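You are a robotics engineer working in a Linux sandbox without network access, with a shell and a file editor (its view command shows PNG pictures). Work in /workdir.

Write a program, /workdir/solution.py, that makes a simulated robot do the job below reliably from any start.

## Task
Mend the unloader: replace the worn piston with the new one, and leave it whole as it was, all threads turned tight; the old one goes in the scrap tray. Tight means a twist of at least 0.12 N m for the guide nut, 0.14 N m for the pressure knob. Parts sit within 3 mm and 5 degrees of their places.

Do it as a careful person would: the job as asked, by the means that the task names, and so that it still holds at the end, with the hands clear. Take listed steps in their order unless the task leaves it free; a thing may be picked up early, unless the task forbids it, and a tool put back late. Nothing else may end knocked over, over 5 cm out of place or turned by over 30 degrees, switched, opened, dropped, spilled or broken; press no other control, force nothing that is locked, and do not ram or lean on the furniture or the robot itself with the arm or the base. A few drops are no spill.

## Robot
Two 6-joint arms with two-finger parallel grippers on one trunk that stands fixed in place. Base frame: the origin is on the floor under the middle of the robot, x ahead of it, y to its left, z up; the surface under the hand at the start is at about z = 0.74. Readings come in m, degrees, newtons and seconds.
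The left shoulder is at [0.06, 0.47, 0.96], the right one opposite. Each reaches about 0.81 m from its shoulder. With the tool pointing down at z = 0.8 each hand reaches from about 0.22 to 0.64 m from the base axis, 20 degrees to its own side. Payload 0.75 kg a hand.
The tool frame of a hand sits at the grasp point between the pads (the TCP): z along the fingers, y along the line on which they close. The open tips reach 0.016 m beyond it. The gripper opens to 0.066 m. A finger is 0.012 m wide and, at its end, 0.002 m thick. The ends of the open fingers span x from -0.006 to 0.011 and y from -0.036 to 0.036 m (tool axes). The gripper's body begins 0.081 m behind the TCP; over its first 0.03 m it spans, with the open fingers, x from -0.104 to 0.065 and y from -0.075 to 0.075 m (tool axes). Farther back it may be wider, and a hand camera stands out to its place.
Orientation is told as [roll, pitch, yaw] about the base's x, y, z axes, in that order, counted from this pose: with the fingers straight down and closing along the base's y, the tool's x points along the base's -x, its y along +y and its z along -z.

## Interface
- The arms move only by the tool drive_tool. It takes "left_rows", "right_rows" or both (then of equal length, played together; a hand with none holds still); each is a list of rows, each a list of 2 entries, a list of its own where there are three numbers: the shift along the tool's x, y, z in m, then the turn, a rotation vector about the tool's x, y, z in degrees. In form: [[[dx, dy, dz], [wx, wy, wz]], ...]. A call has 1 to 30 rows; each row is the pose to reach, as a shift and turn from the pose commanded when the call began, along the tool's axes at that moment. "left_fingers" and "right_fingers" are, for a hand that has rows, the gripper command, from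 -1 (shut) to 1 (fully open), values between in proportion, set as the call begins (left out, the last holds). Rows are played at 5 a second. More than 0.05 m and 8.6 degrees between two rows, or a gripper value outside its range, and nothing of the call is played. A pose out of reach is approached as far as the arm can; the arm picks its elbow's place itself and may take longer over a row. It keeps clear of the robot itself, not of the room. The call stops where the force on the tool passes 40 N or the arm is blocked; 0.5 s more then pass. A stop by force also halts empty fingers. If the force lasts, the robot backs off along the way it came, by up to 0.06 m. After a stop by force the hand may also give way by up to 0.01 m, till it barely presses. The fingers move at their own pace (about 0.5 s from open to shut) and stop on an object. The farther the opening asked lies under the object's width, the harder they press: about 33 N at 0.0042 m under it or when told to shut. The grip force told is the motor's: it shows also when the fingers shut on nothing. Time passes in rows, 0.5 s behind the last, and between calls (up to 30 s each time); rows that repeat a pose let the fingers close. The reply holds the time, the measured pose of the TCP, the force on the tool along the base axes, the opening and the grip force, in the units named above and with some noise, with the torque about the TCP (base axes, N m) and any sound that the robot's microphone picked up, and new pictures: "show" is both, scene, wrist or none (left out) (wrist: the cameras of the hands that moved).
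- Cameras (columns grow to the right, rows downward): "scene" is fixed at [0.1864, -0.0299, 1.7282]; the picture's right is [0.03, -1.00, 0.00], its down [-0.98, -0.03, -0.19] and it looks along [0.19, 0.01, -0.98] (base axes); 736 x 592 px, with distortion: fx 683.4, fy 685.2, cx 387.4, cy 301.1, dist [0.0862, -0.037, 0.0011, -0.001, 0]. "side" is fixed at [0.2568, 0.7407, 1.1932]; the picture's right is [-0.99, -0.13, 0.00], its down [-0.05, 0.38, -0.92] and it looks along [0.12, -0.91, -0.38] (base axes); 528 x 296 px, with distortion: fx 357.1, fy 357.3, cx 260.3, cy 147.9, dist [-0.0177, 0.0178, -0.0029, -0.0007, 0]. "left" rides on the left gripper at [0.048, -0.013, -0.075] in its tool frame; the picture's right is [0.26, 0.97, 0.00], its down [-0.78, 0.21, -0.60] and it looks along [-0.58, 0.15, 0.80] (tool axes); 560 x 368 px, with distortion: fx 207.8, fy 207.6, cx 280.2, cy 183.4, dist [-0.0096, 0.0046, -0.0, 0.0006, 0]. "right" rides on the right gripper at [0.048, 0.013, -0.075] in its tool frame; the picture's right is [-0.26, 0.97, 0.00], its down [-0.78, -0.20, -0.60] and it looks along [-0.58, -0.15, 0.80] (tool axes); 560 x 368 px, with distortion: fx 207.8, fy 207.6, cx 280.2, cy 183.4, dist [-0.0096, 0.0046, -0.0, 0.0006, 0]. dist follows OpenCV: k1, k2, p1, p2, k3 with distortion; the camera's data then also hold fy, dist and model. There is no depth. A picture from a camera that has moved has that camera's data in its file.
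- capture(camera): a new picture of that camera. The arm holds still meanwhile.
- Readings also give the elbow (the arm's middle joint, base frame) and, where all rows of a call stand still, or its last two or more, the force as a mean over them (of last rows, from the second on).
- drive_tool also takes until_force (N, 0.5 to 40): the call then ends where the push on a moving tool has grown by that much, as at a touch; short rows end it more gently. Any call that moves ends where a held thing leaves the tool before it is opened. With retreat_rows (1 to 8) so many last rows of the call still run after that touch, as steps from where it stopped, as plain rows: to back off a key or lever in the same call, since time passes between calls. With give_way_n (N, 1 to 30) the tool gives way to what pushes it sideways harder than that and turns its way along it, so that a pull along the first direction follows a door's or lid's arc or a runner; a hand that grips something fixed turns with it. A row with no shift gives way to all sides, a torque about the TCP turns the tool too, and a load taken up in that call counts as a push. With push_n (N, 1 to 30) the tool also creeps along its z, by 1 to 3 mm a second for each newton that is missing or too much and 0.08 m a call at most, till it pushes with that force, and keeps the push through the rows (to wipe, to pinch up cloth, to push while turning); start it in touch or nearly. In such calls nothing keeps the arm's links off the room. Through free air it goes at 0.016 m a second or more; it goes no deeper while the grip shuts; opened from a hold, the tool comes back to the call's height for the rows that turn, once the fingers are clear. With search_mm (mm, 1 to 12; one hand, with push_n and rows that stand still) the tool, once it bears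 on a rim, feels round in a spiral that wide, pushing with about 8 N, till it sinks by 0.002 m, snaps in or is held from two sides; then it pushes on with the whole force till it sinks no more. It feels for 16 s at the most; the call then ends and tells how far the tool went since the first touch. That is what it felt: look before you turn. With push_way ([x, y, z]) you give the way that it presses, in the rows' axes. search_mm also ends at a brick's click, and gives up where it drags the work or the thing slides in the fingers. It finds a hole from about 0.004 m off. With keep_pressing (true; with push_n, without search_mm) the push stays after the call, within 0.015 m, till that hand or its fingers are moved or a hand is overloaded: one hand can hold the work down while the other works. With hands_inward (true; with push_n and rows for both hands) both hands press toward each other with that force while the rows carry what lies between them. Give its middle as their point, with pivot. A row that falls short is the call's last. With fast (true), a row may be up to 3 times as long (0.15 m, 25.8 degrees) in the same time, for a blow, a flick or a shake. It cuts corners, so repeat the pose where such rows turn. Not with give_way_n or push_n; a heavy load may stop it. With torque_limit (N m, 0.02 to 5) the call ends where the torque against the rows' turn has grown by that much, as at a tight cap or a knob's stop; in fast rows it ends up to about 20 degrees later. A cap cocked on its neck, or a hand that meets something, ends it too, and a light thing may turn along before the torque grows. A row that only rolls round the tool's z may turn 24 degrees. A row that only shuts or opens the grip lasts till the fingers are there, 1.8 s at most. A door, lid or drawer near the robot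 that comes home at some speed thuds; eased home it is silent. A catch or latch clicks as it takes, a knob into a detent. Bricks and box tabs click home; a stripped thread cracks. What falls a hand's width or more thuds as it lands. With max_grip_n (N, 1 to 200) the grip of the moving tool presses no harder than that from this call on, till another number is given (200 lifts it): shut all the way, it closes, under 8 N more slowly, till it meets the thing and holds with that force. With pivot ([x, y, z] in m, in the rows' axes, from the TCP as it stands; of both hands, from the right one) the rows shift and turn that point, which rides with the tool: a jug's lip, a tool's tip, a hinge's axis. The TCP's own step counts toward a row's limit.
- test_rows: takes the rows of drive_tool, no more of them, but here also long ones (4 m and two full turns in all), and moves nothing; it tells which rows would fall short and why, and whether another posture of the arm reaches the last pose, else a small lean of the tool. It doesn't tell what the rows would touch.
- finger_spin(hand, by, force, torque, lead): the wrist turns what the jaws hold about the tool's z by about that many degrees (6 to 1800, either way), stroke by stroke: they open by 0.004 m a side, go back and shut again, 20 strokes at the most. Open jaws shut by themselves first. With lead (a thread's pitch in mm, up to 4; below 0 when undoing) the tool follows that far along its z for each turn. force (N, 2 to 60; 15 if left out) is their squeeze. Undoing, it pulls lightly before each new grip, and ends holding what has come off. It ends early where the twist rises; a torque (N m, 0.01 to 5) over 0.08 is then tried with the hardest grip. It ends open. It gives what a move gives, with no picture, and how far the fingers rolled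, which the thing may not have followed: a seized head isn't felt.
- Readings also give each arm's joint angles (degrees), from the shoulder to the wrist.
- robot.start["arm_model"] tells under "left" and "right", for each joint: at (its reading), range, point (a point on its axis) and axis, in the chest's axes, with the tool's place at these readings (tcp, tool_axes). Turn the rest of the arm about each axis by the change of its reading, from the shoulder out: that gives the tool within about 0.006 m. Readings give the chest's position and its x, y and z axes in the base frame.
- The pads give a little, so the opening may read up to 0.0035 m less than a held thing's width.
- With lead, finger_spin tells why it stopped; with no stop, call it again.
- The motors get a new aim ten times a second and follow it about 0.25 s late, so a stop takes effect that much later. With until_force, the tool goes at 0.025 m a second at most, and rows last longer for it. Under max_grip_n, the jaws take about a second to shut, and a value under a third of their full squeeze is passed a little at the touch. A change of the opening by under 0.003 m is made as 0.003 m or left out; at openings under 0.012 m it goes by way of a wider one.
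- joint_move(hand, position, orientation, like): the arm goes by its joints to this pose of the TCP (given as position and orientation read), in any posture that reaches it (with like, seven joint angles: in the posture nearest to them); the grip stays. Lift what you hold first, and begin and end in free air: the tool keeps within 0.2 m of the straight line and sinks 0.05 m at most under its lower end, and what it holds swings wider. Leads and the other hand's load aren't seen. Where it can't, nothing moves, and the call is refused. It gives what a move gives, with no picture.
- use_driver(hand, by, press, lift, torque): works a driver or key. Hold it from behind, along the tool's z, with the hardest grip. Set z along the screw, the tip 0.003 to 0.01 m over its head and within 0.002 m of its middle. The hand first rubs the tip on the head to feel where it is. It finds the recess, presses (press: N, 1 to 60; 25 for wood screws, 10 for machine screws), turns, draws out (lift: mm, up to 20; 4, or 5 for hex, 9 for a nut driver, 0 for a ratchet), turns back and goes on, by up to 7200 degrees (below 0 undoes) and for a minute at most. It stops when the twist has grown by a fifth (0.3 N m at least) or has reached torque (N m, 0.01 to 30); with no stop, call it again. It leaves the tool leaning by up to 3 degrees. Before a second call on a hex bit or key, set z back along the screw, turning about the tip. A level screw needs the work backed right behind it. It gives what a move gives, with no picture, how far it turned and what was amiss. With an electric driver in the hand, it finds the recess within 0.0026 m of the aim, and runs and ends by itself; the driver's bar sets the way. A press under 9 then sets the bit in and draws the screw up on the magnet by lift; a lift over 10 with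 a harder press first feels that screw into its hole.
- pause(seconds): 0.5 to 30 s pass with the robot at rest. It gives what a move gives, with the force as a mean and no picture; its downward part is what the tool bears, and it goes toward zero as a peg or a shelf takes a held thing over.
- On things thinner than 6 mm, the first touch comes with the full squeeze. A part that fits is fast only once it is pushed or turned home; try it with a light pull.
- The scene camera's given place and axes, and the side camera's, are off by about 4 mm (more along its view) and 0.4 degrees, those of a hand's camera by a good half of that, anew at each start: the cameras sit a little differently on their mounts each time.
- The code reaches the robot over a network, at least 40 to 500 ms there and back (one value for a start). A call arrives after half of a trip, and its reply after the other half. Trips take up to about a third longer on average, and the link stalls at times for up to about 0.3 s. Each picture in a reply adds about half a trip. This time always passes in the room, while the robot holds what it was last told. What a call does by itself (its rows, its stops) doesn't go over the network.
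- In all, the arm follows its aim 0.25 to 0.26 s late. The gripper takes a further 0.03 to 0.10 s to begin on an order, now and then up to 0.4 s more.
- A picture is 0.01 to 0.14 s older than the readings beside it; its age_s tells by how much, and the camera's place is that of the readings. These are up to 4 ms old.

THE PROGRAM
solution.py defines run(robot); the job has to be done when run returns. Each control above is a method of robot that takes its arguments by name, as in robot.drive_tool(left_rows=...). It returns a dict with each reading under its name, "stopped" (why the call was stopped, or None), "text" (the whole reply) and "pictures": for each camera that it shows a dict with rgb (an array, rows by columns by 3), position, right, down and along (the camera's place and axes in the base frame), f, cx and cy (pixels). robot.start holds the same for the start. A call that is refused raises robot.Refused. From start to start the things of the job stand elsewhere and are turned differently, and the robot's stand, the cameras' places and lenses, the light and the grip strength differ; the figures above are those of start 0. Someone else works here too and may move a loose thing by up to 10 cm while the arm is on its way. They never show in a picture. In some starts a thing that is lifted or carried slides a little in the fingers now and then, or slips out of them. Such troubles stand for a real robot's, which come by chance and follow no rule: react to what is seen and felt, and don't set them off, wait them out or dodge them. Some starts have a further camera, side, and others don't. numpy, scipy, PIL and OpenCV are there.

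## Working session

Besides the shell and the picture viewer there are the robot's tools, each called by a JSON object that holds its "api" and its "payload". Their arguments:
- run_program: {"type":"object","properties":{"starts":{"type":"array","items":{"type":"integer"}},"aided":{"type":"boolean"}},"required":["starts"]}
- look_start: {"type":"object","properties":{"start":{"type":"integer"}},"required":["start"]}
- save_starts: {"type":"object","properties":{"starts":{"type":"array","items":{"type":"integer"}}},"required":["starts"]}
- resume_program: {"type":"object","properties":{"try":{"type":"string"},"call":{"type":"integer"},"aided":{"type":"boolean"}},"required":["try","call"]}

Start 0 reads:
time: 0.0
left_position: [0.3344, 0.1124, 1.0504]
left_orientation: [0.7, 0.6, -0.2]
left_wrist_force: [-0.3, -0.2, -0.2]
left_wrist_torque: [-0.07, 0.01, -0.03]
left_opening: 0.066
left_grip_force: 0.0
left_joint angles: [52.5, 19.3, 0.0, 65.6, 0.1, 96.1, 52.3]
left_elbow: [0.1551, 0.3469, 1.224]
right_position: [0.3403, -0.2422, 1.0633]
right_orientation: [-0.6, 0.6, 0.1]
right_wrist_force: [-0.3, 0.5, 0.6]
right_wrist_torque: [-0.01, -0.03, -0.03]
right_opening: 0.066
right_grip_force: 0.1
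right_joint angles: [39.1, 0.9, 0.0, 88.3, -0.1, 91.7, 38.9]
right_elbow: [0.1099, -0.4289, 1.259]
chest position: [-0.0001, 0.0002, 0.9601]
chest axes: [[1.0, 0.0, 0.0], [0.0, 1.0, 0.0], [0.0, 0.0, 1.0]]
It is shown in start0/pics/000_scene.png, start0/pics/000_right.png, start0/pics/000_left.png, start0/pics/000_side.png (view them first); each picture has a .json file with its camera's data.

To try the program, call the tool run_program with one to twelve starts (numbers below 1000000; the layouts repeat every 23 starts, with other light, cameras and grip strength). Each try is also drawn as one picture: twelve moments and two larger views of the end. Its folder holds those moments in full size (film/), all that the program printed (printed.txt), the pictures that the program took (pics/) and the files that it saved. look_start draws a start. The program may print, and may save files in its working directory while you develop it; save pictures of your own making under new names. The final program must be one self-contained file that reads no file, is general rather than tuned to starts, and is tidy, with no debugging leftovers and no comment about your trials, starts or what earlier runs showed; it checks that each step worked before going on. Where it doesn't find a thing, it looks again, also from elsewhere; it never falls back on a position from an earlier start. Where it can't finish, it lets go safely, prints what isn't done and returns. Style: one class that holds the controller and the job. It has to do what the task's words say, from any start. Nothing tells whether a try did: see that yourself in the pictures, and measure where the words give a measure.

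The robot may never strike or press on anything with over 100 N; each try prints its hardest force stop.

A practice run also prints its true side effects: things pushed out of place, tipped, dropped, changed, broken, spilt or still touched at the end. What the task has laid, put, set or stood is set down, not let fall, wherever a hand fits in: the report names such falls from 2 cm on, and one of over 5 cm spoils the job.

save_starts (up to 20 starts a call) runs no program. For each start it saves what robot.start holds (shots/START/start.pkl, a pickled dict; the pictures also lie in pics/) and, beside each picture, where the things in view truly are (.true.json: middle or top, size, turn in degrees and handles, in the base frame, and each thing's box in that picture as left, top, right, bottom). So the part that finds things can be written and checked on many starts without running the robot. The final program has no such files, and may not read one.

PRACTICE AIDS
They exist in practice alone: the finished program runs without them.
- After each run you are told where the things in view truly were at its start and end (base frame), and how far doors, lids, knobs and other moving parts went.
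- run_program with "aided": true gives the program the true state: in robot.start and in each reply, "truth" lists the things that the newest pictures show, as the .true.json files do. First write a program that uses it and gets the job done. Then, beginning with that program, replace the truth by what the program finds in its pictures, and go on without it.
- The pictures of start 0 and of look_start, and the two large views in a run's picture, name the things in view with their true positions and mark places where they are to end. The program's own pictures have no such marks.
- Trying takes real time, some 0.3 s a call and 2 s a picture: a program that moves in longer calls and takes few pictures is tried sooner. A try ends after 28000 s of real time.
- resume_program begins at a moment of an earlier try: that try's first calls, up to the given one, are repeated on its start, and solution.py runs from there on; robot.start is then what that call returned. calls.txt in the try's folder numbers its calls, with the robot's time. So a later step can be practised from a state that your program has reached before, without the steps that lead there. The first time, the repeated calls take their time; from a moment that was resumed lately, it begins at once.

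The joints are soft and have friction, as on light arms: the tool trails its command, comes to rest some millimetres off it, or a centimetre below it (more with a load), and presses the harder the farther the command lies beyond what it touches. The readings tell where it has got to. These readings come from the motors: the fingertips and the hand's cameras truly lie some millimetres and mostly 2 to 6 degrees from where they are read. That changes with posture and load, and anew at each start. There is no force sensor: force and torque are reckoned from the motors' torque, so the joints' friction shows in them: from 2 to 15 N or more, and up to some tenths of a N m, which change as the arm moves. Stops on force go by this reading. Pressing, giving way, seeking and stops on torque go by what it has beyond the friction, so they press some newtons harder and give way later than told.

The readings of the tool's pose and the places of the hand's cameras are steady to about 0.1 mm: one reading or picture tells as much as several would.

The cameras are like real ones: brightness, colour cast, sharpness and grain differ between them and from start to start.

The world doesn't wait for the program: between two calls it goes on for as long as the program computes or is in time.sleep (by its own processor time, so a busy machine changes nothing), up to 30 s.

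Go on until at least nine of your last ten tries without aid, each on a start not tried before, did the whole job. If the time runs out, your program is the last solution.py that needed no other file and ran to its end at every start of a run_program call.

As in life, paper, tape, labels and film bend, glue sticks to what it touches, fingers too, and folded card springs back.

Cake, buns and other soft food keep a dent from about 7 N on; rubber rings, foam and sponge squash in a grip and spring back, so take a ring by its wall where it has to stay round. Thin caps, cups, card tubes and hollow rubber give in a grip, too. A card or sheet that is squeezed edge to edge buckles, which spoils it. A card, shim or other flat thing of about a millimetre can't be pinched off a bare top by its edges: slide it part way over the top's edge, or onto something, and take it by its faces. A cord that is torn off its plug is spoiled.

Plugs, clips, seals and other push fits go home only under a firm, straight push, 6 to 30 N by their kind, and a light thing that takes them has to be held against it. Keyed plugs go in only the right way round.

```bash
cd /workdir; ls -laR . | head -60; nproc; free -g; python3 -V
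```

```text
.:
total 16
drwxr-xr-x  4 agent agent 4096 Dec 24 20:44 .
drwxr-xr-x 22 root  root  4096 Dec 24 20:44 ..
drwxr-xr-x  2 agent agent 4096 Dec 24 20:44 pics
drwxr-xr-x  3 agent agent 4096 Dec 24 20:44 start0

./pics:
total 8
drwxr-xr-x 2 agent agent 4096 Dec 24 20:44 .
drwxr-xr-x 4 agent agent 4096 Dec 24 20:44 ..

./start0:
total 12
drwxr-xr-x 3 agent agent 4096 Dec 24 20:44 .
drwxr-xr-x 4 agent agent 4096 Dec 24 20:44 ..
drwxr-xr-x 2 agent agent 4096 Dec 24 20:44 pics

./start0/pics:
total 1312
drwxr-xr-x 2 agent agent   4096 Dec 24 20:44 .
drwxr-xr-x 3 agent agent   4096 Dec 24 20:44 ..
-rw-r--r-- 1 agent agent    272 Jan  1  1970 000_left.json
-rw-r--r-- 1 agent agent 238386 Jan  1  1970 000_left.png
-rw-r--r-- 1 agent agent    277 Jan  1  1970 000_right.json
-rw-r--r-- 1 agent agent 295625 Jan  1  1970 000_right.png
-rw-r--r-- 1 agent agent    275 Jan  1  1970 000_scene.json
-rw-r--r-- 1 agent agent 545245 Jan  1  1970 000_scene.png
-rw-r--r-- 1 agent agent    278 Jan  1  1970 000_side.json
-rw-r--r-- 1 agent agent 227085 Jan  1  1970 000_side.png
2
               total        used        free      shared  buff/cache   available
Mem:               3           0           3           0           0           3
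Swap:              0           0           0
Python 3.13.15
```

View /workdir/start0/pics/000_scene.png

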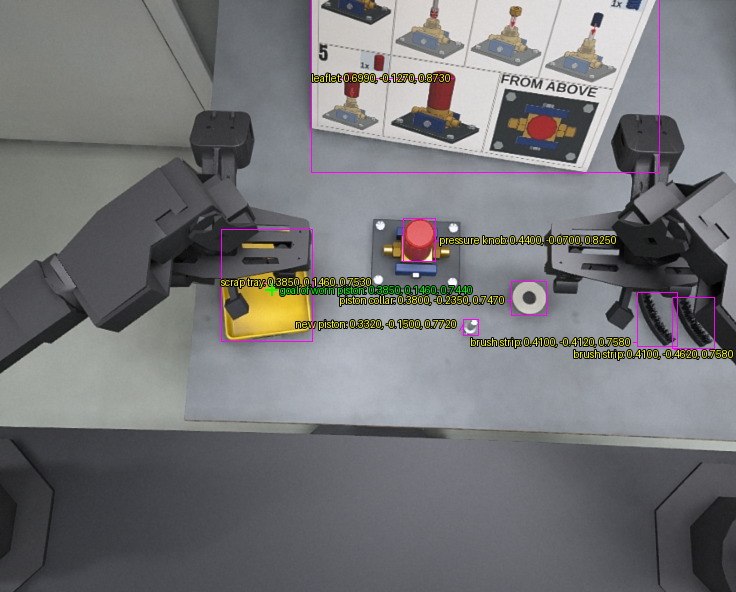

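View /workdir/start0/pics/000_right.png

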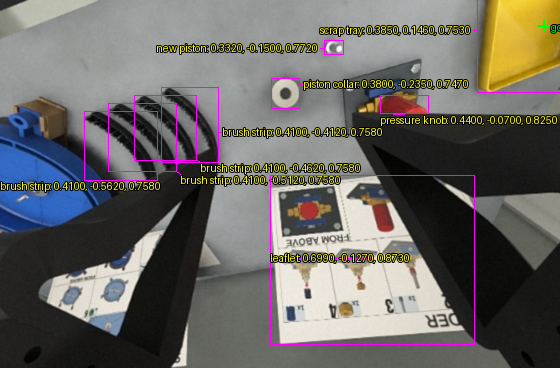

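View /workdir/start0/pics/000_left.png

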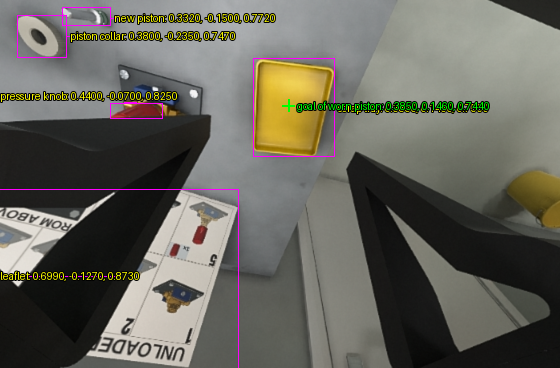

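View /workdir/start0/pics/000_side.png

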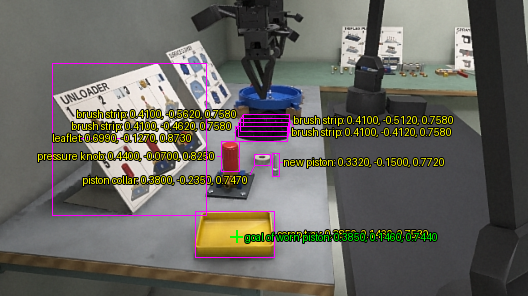

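{"api": "save_starts", "payload": {"starts": [0,1,2,3,4,5,6,7,8,9,10,11,12,13,14,15,16,17,18,19]}}

```text
shots/0: start.pkl, pics/000_scene.true.json, pics/000_right.true.json, pics/000_left.true.json, pics/000_side.true.json
shots/1: start.pkl, pics/000_scene.true.json, pics/000_right.true.json, pics/000_left.true.json, pics/000_side.true.json
shots/2: start.pkl, pics/000_scene.true.json, pics/000_right.true.json, pics/000_left.true.json, pics/000_side.true.json
shots/3: start.pkl, pics/000_scene.true.json, pics/000_right.true.json, pics/000_left.true.json, pics/000_side.true.json
shots/4: start.pkl, pics/000_scene.true.json, pics/000_right.true.json, pics/000_left.true.json, pics/000_side.true.json
shots/5: start.pkl, pics/000_scene.true.json, pics/000_right.true.json, pics/000_left.true.json, pics/000_side.true.json
shots/6: start.pkl, pics/000_scene.true.json, pics/000_right.true.json, pics/000_left.true.json, pics/000_side.true.json
shots/7: start.pkl, pics/000_scene.true.json, pics/000_right.true.json, pics/000_left.true.json, pics/000_side.true.json
shots/8: start.pkl, pics/000_scene.true.json, pics/000_right.true.json, pics/000_left.true.json, pics/000_side.true.json
shots/9: start.pkl, pics/000_scene.true.json, pics/000_right.true.json, pics/000_left.true.json, pics/000_side.true.json
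shots/10: start.pkl, pics/000_scene.true.json, pics/000_right.true.json, pics/000_left.true.json, pics/000_side.true.json
shots/11: start.pkl, pics/000_scene.true.json, pics/000_right.true.json, pics/000_left.true.json, pics/000_side.true.json
shots/12: start.pkl, pics/000_scene.true.json, pics/000_right.true.json, pics/000_left.true.json, pics/000_side.true.json
shots/13: start.pkl, pics/000_scene.true.json, pics/000_right.true.json, pics/000_left.true.json, pics/000_side.true.json
shots/14: start.pkl, pics/000_scene.true.json, pics/000_right.true.json, pics/000_left.true.json, pics/000_side.true.json
shots/15: start.pkl, pics/000_scene.true.json, pics/000_right.true.json, pics/000_left.true.json, pics/000_side.true.json
shots/16: start.pkl, pics/000_scene.true.json, pics/000_right.true.json, pics/000_left.true.json, pics/000_side.true.json
shots/17: start.pkl, pics/000_scene.true.json, pics/000_right.true.json, pics/000_left.true.json, pics/000_side.true.json
shots/18: start.pkl, pics/000_scene.true.json, pics/000_right.true.json, pics/000_left.true.json, pics/000_side.true.json
shots/19: start.pkl, pics/000_scene.true.json, pics/000_right.true.json, pics/000_left.true.json, pics/000_side.true.json
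```

```bash
cd /workdir; cat start0/pics/*.json; pip list 2>/dev/null
```

```text
{"position": [0.2868, 0.0977, 1.1252], "right": [-0.2518, 0.9677, 0.0141], "down": [0.7834, 0.1952, 0.59], "along": [0.5682, 0.1597, -0.8072], "f": 207.8, "cx": 280.2, "cy": 183.4, "fy": 207.6, "dist": [-0.0096, 0.0046, -0.0, 0.0006, 0], "model": "radial", "age_s": 0.046}{"position": [0.2934, -0.2301, 1.1389], "right": [0.2549, 0.9669, -0.0147], "down": [0.7829, -0.1974, 0.5899], "along": [0.5675, -0.1619, -0.8073], "f": 207.8, "cx": 280.2, "cy": 183.4, "fy": 207.6, "dist": [-0.0096, 0.0046, -0.0, 0.0006, 0], "model": "radial", "age_s": 0.052}{"position": [0.1864, -0.0299, 1.7282], "right": [0.0322, -0.9995, 0.0], "down": [-0.9818, -0.0316, -0.1873], "along": [0.1872, 0.006, -0.9823], "f": 683.4, "cx": 387.4, "cy": 301.1, "fy": 685.2, "dist": [0.0862, -0.037, 0.0011, -0.001, 0], "model": "radial", "age_s": 0.032}{"position": [0.2568, 0.7407, 1.1932], "right": [-0.9911, -0.1335, 0.0], "down": [-0.0513, 0.3811, -0.9231], "along": [0.1232, -0.9148, -0.3846], "f": 357.1, "cx": 260.3, "cy": 147.9, "fy": 357.3, "dist": [-0.0177, 0.0178, -0.0029, -0.0007, 0], "model": "radial", "age_s": 0.05}
```

```bash
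cd /workdir; ls -la shots/0 shots/0/pics; cat shots/0/pics/000_scene.true.json; echo; python3 -c "
import pickle
d=pickle.load(open('shots/0/start.pkl','rb'))
for k,v in d.items():
    if k=='pictures':
        for c,p in v.items():
            print(c,{kk:(vv if kk!='rgb' else vv.shape) for kk,vv in p.items()})
    else: print(k,':',v)
"; python3 -c "
import numpy, scipy, cv2, PIL; print(numpy.__version__, scipy.__version__, cv2.__version__, PIL.__version__)"; python3 -c "import matplotlib"; python3 -c "import mujoco"
```

```text
shots/0:
total 2960
drwxr-xr-x  3 agent agent    4096 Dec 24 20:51 .
drwxr-xr-x 22 agent agent    4096 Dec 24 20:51 ..
drwxr-xr-x  2 agent agent    4096 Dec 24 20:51 pics
-rw-r--r--  1 agent agent 3017959 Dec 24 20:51 start.pkl

shots/0/pics:
total 1324
drwxr-xr-x 2 agent agent   4096 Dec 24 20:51 .
drwxr-xr-x 3 agent agent   4096 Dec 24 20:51 ..
-rw-r--r-- 1 agent agent    272 Jan  1  1970 000_left.json
-rw-r--r-- 1 agent agent 238880 Jan  1  1970 000_left.png
-rw-r--r-- 1 agent agent   1530 Jan  1  1970 000_left.true.json
-rw-r--r-- 1 agent agent    277 Jan  1  1970 000_right.json
-rw-r--r-- 1 agent agent 290772 Jan  1  1970 000_right.png
-rw-r--r-- 1 agent agent   1647 Jan  1  1970 000_right.true.json
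-rw-r--r-- 1 agent agent    275 Jan  1  1970 000_scene.json
-rw-r--r-- 1 agent agent 554795 Jan  1  1970 000_scene.png
-rw-r--r-- 1 agent agent   1598 Jan  1  1970 000_scene.true.json
-rw-r--r-- 1 agent agent    278 Jan  1  1970 000_side.json
-rw-r--r-- 1 agent agent 222363 Jan  1  1970 000_side.png
-rw-r--r-- 1 agent agent   1654 Jan  1  1970 000_side.true.json
{"time_s": 0.0, "things": [{"name": "new piston", "centre": [0.332, -0.15, 0.772], "size": [0.017, 0.017, 0.064], "yaw": -164.0, "tilt": 0, "foot_top_z": [0.74, 0.804], "box": [463, 319, 478, 335]}, {"name": "pressure knob", "centre": [0.44, -0.07, 0.825], "size": [0.041, 0.041, 0.066], "yaw": -90.0, "tilt": 0, "foot_top_z": [0.792, 0.858], "box": [403, 218, 435, 261]}, {"name": "scrap tray", "top": [0.385, 0.146, 0.744], "size": [0.114, 0.144], "yaw": -81.0}, {"name": "scrap tray", "centre": [0.385, 0.146, 0.753], "size": [0.12, 0.15, 0.026], "yaw": -81.0, "tilt": 0, "foot_top_z": [0.74, 0.766], "box": [221, 229, 312, 341]}, {"name": "piston collar", "centre": [0.38, -0.235, 0.747], "size": [0.048, 0.048, 0.014], "yaw": -90.0, "tilt": 0, "foot_top_z": [0.74, 0.754], "box": [511, 281, 546, 315]}, {"name": "brush strip", "centre": [0.41, -0.412, 0.758], "size": [0.183, 0.042, 0.037], "yaw": 0.0, "tilt": 0, "foot_top_z": [0.74, 0.777], "box": [637, 292, 677, 346]}, {"name": "brush strip", "centre": [0.41, -0.462, 0.758], "size": [0.183, 0.042, 0.037], "yaw": 0.0, "tilt": 0, "foot_top_z": [0.74, 0.777], "box": [672, 297, 714, 348]}, {"name": "brush strip", "centre": [0.41, -0.512, 0.758], "size": [0.183, 0.042, 0.037], "yaw": 0.0, "tilt": 0, "foot_top_z": [0.74, 0.777]}, {"name": "leaflet", "centre": [0.699, -0.127, 0.873], "size": [0.42, 0.193, 0.265], "yaw": -98.0, "tilt": 0, "foot_top_z": [0.74, 1.005], "box": [311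, -10, 659, 172]}, {"name": "brush strip", "centre": [0.41, -0.562, 0.758], "size": [0.183, 0.042, 0.037], "yaw": 0.0, "tilt": 0, "foot_top_z": [0.74, 0.777]}]}
stopped : None
text : time: 0.0
left_position: [0.3344, 0.1124, 1.0504]
left_orientation: [0.7, 0.6, -0.2]
left_wrist_force: [-0.3, -0.2, -0.2]
left_wrist_torque: [-0.07, 0.01, -0.03]
left_opening: 0.066
left_grip_force: 0.0
left_joint angles: [52.5, 19.3, 0.0, 65.6, 0.1, 96.1, 52.3]
left_elbow: [0.1551, 0.3469, 1.224]
right_position: [0.3403, -0.2422, 1.0633]
right_orientation: [-0.6, 0.6, 0.1]
right_wrist_force: [-0.3, 0.5, 0.6]
right_wrist_torque: [-0.01, -0.03, -0.03]
right_opening: 0.066
right_grip_force: 0.1
right_joint angles: [39.1, 0.9, 0.0, 88.3, -0.1, 91.7, 38.9]
right_elbow: [0.1099, -0.4289, 1.259]
chest position: [-0.0001, 0.0002, 0.9601]
chest axes: [[1.0, 0.0, 0.0], [0.0, 1.0, 0.0], [0.0, 0.0, 1.0]]
time : 0.0
left_position : [0.3344, 0.1124, 1.0504]
left_orientation : [0.7, 0.6, -0.2]
left_wrist_force : [-0.3, -0.2, -0.2]
left_wrist_torque : [-0.07, 0.01, -0.03]
left_opening : 0.066
left_grip_force : 0.0
left_joint angles : [52.5, 19.3, 0.0, 65.6, 0.1, 96.1, 52.3]
left_elbow : [0.1551, 0.3469, 1.224]
right_position : [0.3403, -0.2422, 1.0633]
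right_orientation : [-0.6, 0.6, 0.1]
right_wrist_force : [-0.3, 0.5, 0.6]
right_wrist_torque : [-0.01, -0.03, -0.03]
right_opening : 0.066
right_grip_force : 0.1
right_joint angles : [39.1, 0.9, 0.0, 88.3, -0.1, 91.7, 38.9]
right_elbow : [0.1099, -0.4289, 1.259]
chest position : [-0.0001, 0.0002, 0.9601]
chest axes : [[1.0, 0.0, 0.0], [0.0, 1.0, 0.0], [0.0, 0.0, 1.0]]
scene {'position': array([ 0.1864, -0.0299,  1.7282]), 'right': array([ 0.0322, -0.9995,  0.    ]), 'down': array([-0.9818, -0.0316, -0.1873]), 'along': array([ 0.1872,  0.006 , -0.9823]), 'f': 683.4, 'cx': 387.4, 'cy': 301.1, 'fy': 685.2, 'dist': array([ 0.0862, -0.037 ,  0.0011, -0.001 ,  0.    ]), 'model': 'radial', 'age_s': 0.032, 'rgb': (592, 736, 3)}
right {'position': array([ 0.2934, -0.2301,  1.1389]), 'right': array([ 0.2549,  0.9669, -0.0147]), 'down': array([ 0.7829, -0.1974,  0.5899]), 'along': array([ 0.5675, -0.1619, -0.8073]), 'f': 207.8, 'cx': 280.2, 'cy': 183.4, 'fy': 207.6, 'dist': array([-0.0096,  0.0046, -0.    ,  0.0006,  0.    ]), 'model': 'radial', 'age_s': 0.052, 'rgb': (368, 560, 3)}
left {'position': array([0.2868, 0.0977, 1.1252]), 'right': array([-0.2518,  0.9677,  0.0141]), 'down': array([0.7834, 0.1952, 0.59  ]), 'along': array([ 0.5682,  0.1597, -0.8072]), 'f': 207.8, 'cx': 280.2, 'cy': 183.4, 'fy': 207.6, 'dist': array([-0.0096,  0.0046, -0.    ,  0.0006,  0.    ]), 'model': 'radial', 'age_s': 0.046, 'rgb': (368, 560, 3)}
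side {'position': array([0.2568, 0.7407, 1.1932]), 'right': array([-0.9911, -0.1335,  0.    ]), 'down': array([-0.0513,  0.3811, -0.9231]), 'along': array([ 0.1232, -0.9148, -0.3846]), 'f': 357.1, 'cx': 260.3, 'cy': 147.9, 'fy': 357.3, 'dist': array([-0.0177,  0.0178, -0.0029, -0.0007,  0.    ]), 'model': 'radial', 'age_s': 0.05, 'rgb': (296, 528, 3)}
arm_model : {'left': {'at': [52.49, 19.28, 0.0, 65.63, 0.1, 96.07, 52.25], 'range': [[-175.0, 175.0], [-104.0, 70.0], [0.0, 0.0], [2.0, 178.0], [-175.0, 175.0], [-105.0, 126.0], [-175.0, 175.0]], 'point': [[0.06, 0.47, -0.048], [0.06, 0.47, 0.0], [0.06, 0.47, 0.0], [0.1545, 0.3469, 0.2635], [0.2758, 0.1888, 0.2813], [0.3365, 0.1098, 0.2901], [0.3353, 0.1111, 0.1854]], 'axis': [[0.0, 0.0, -1.0], [0.7932, 0.6089, 0.0], [0.0, 0.0, 0.0], [0.7932, 0.6089, 0.0], [-0.6065, 0.7901, -0.0887], [0.7933, 0.6088, -0.0017], [0.0118, -0.0125, 0.9999]], 'slides': [False, False, False, False, False, False, False], 'tcp': [0.3342, 0.1123, 0.0904], 'tool_axes': [[-0.9999, 0.0034, 0.011], [0.0036, 0.9999, 0.0124], [-0.011, 0.0125, -0.9999]]}, 'right': {'at': [39.09, 0.94, 0.0, 88.31, -0.06, 91.7, 38.93], 'range': [[-175.0, 175.0], [-104.0, 70.0], [0.0, 0.0], [2.0, 178.0], [-175.0, 175.0], [-105.0, 126.0], [-175.0, 175.0]], 'point': [[0.06, -0.47, -0.0481], [0.06, -0.47, 0.0], [0.06, -0.47, 0.0], [0.11, -0.4294, 0.299], [0.2652, -0.3032, 0.3016], [0.3428, -0.2402, 0.3029], [0.3416, -0.2414, 0.1982]], 'axis': [[0.0, 0.0, 1.0], [-0.6306, 0.7761, 0.0], [0.0, 0.0, 0.0], [-0.6306, 0.7761, 0.0], [0.776, 0.6305, 0.0131], [-0.6306, 0.7761, -0.0011], [-0.0121, -0.0112, -0.9999]], 'slides': [False, False, False, False, False, False, False], 'tcp': [0.3405, -0.2424, 0.1032], 'tool_axes': [[-0.9999, -0.002, 0.0113], [-0.0021, 0.9999, -0.0112], [-0.0113, -0.0112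, -0.9999]]}}
2.3.5 1.16.1 4.12.0 12.3.0Traceback (most recent call last):
  File "<string>", line 1, in <module>
    import matplotlib
ModuleNotFoundError: No module named 'matplotlib'
```

```bash
cd /workdir; mkdir -p v; cat > tools.py <<'E'
import numpy as np, cv2, json, pickle, glob, os
def load(p):
    return cv2.imread(p)
def crop(p, box, s, out, interp=cv2.INTER_CUBIC):
    im=cv2.imread(p) if isinstance(p,str) else p
    x0,y0,x1,y1=box
    c=im[max(0,y0):y1,max(0,x0):x1]
    c=cv2.resize(c,None,fx=s,fy=s,interpolation=interp)
    if out: cv2.imwrite(out,c)
    return c
def grid(ims, n, out, labels=None):
    h=max(i.shape[0] for i in ims); w=max(i.shape[1] for i in ims)
    rows=(len(ims)+n-1)//n
    G=np.zeros((rows*h,n*w,3),np.uint8)
    for k,i in enumerate(ims):
        r,c=divmod(k,n)
        G[r*h:r*h+i.shape[0],c*w:c*w+i.shape[1]]=i
        if labels: cv2.putText(G,str(labels[k]),(c*w+4,r*h+16),cv2.FONT_HERSHEY_SIMPLEX,0.55,(0,255,255),2)
    cv2.imwrite(out,G)
E
python3 -c "
from tools import *
crop('shots/0/pics/000_scene.png',(300,0,670,180),4,'v/a.png')
crop('shots/0/pics/000_scene.png',(350,190,570,350),6,'v/b.png')
crop('shots/0/pics/000_side.png',(40,50,320,270),5,'v/c.png')
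ims=[cv2.resize(cv2.imread(f'shots/{i}/pics/000_scene.png')[:460],None,fx=0.55,fy=0.55,interpolation=cv2.INTER_AREA) for i in range(20)]
grid(ims,4,'v/d.png',list(range(20)))
"
```

```text
(no output)
```

View /workdir/v/a.png

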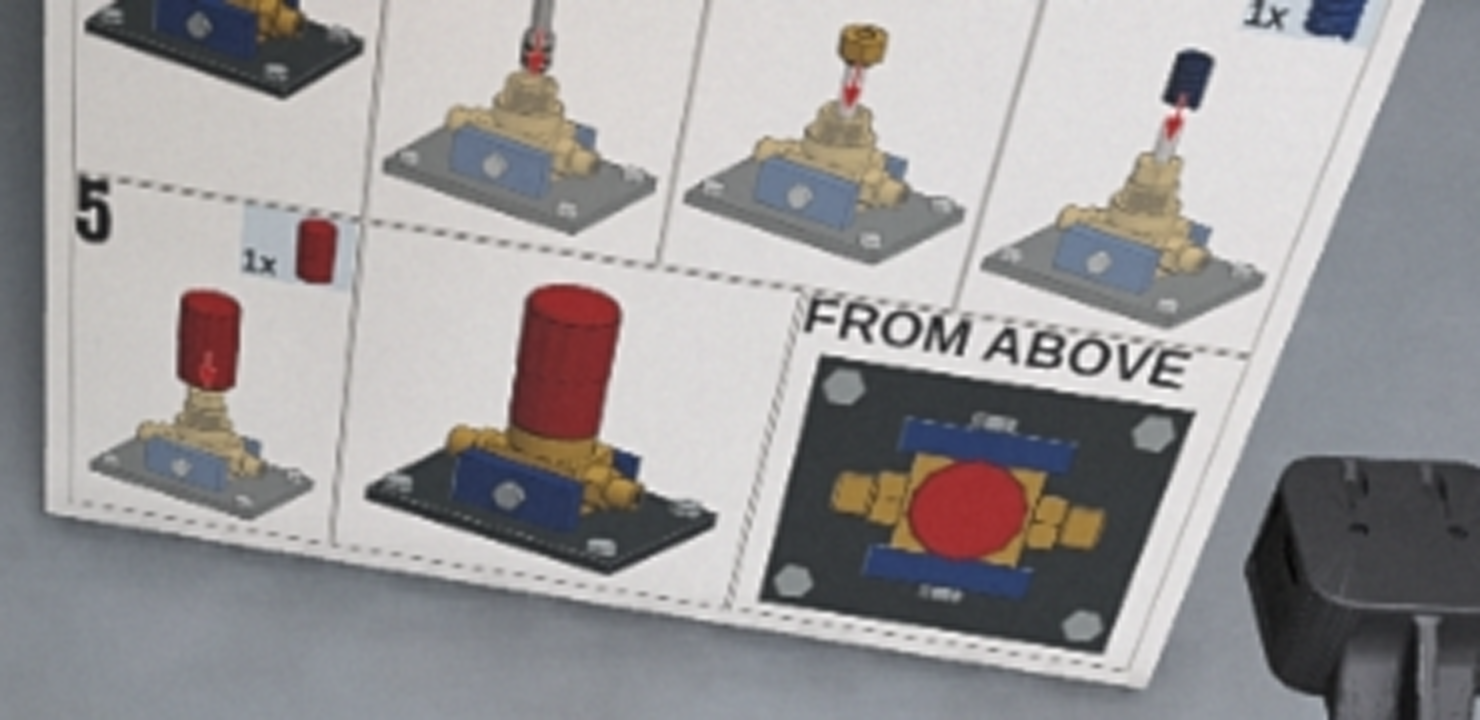

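View /workdir/v/b.png

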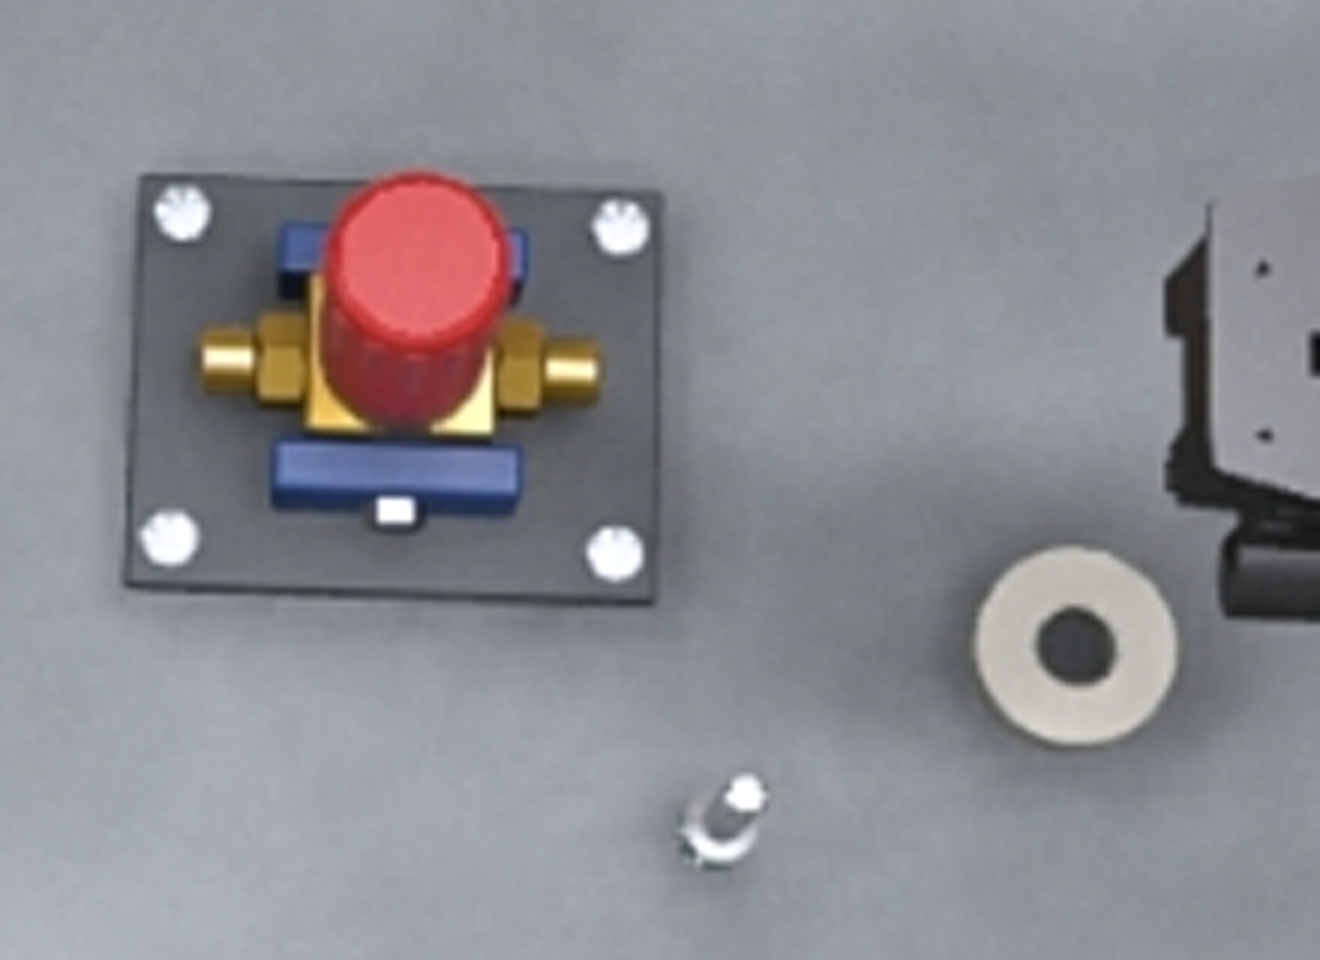

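View /workdir/v/c.png

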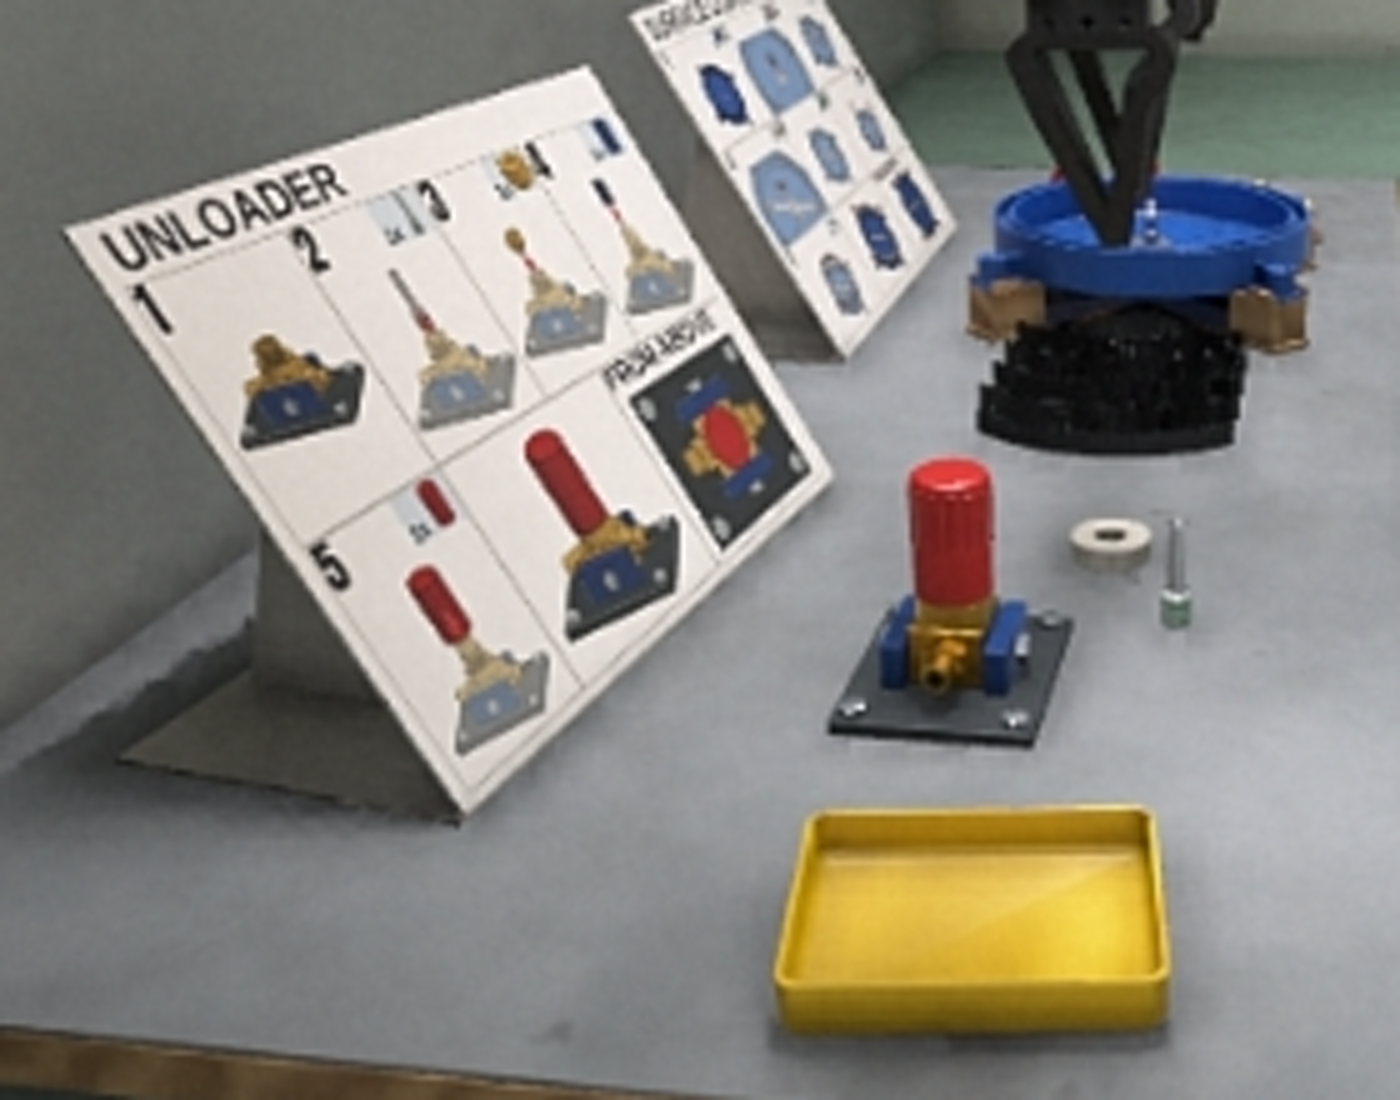

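View /workdir/v/d.png

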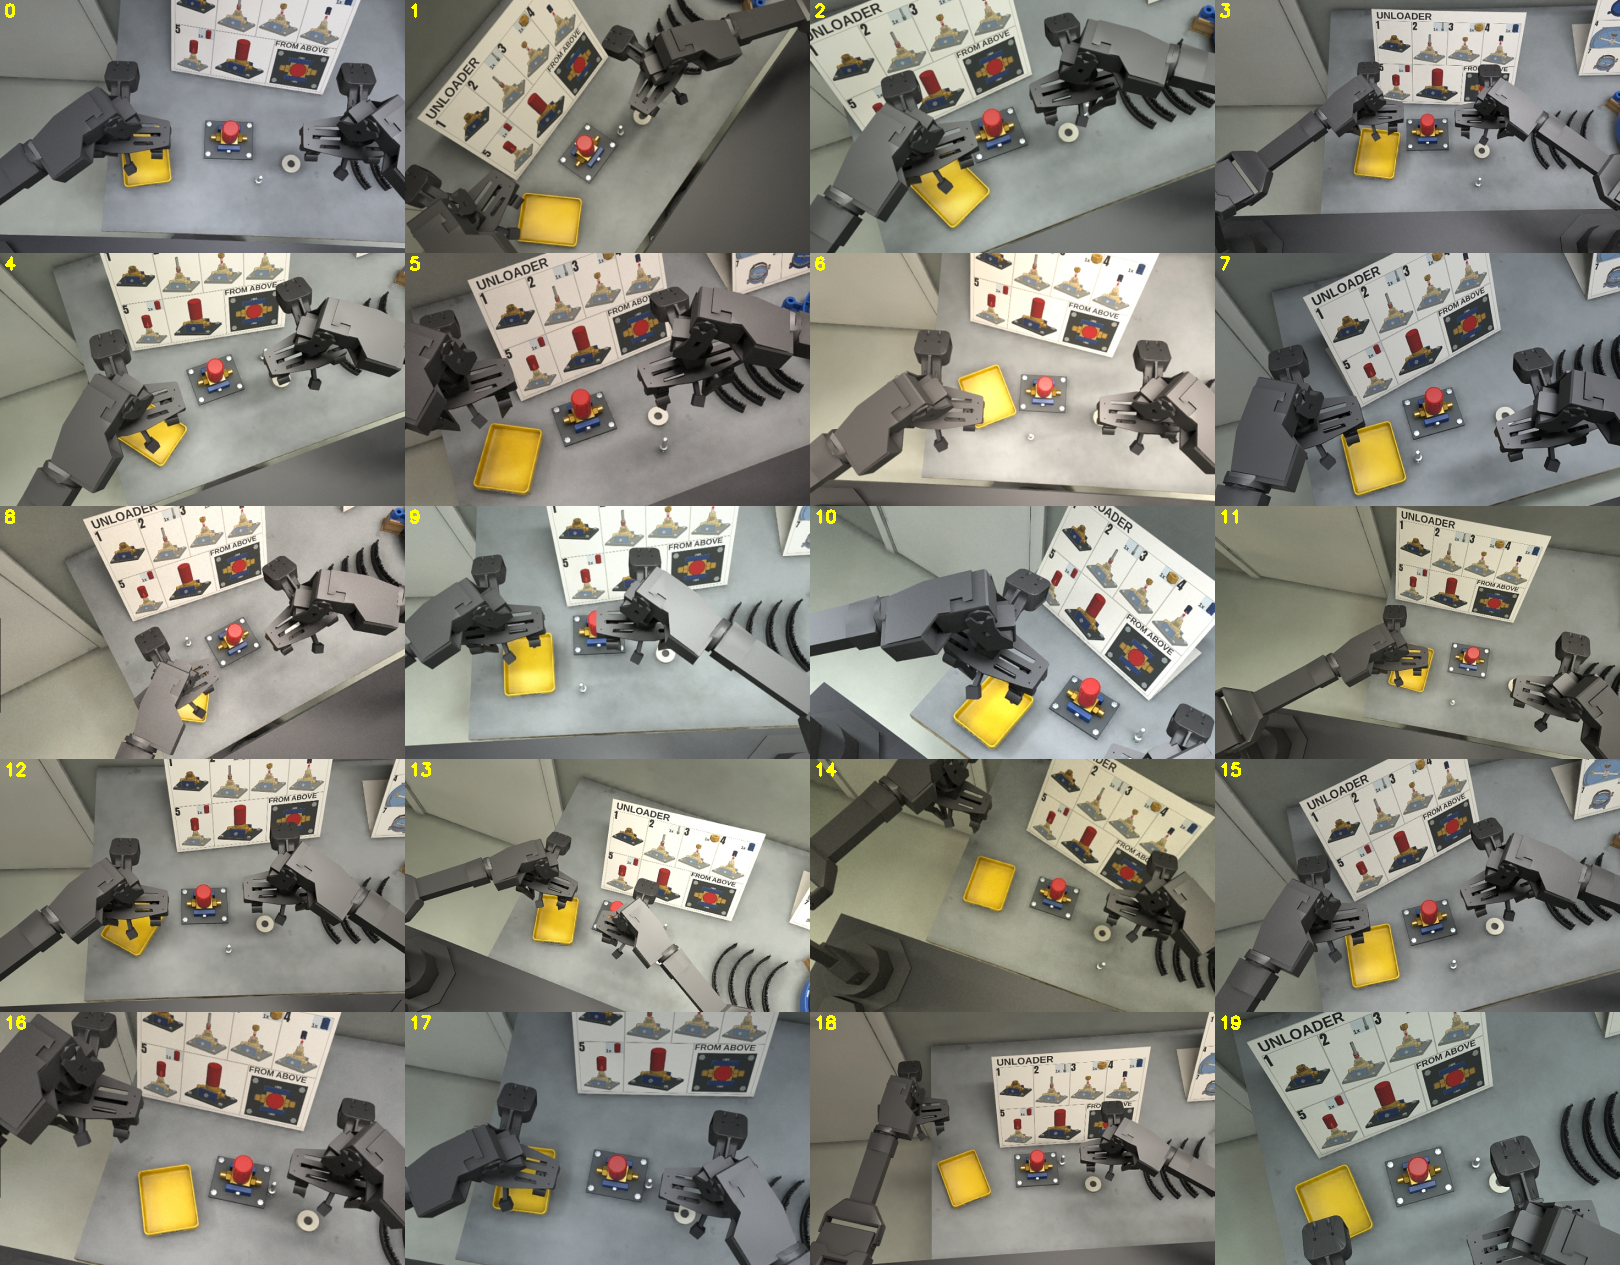

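{"api": "save_starts", "payload": {"starts": [20,21,22,23,24,25,26,27,28,29,30,31,32,33,34,35,36,37,38,39]}}

```text
shots/20: start.pkl, pics/000_scene.true.json, pics/000_right.true.json, pics/000_left.true.json, pics/000_side.true.json
shots/21: start.pkl, pics/000_scene.true.json, pics/000_right.true.json, pics/000_left.true.json, pics/000_side.true.json
shots/22: start.pkl, pics/000_scene.true.json, pics/000_right.true.json, pics/000_left.true.json, pics/000_side.true.json
shots/23: start.pkl, pics/000_scene.true.json, pics/000_right.true.json, pics/000_left.true.json, pics/000_side.true.json
shots/24: start.pkl, pics/000_scene.true.json, pics/000_right.true.json, pics/000_left.true.json, pics/000_side.true.json
shots/25: start.pkl, pics/000_scene.true.json, pics/000_right.true.json, pics/000_left.true.json, pics/000_side.true.json
shots/26: start.pkl, pics/000_scene.true.json, pics/000_right.true.json, pics/000_left.true.json, pics/000_side.true.json
shots/27: start.pkl, pics/000_scene.true.json, pics/000_right.true.json, pics/000_left.true.json, pics/000_side.true.json
shots/28: start.pkl, pics/000_scene.true.json, pics/000_right.true.json, pics/000_left.true.json, pics/000_side.true.json
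shots/29: start.pkl, pics/000_scene.true.json, pics/000_right.true.json, pics/000_left.true.json, pics/000_side.true.json
shots/30: start.pkl, pics/000_scene.true.json, pics/000_right.true.json, pics/000_left.true.json, pics/000_side.true.json
shots/31: start.pkl, pics/000_scene.true.json, pics/000_right.true.json, pics/000_left.true.json, pics/000_side.true.json
shots/32: start.pkl, pics/000_scene.true.json, pics/000_right.true.json, pics/000_left.true.json, pics/000_side.true.json
shots/33: start.pkl, pics/000_scene.true.json, pics/000_right.true.json, pics/000_left.true.json, pics/000_side.true.json
shots/34: start.pkl, pics/000_scene.true.json, pics/000_right.true.json, pics/000_left.true.json, pics/000_side.true.json
shots/35: start.pkl, pics/000_scene.true.json, pics/000_right.true.json, pics/000_left.true.json, pics/000_side.true.json
shots/36: start.pkl, pics/000_scene.true.json, pics/000_right.true.json, pics/000_left.true.json, pics/000_side.true.json
shots/37: start.pkl, pics/000_scene.true.json, pics/000_right.true.json, pics/000_left.true.json, pics/000_side.true.json
shots/38: start.pkl, pics/000_scene.true.json, pics/000_right.true.json, pics/000_left.true.json, pics/000_side.true.json
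shots/39: start.pkl, pics/000_scene.true.json, pics/000_right.true.json, pics/000_left.true.json, pics/000_side.true.json
```

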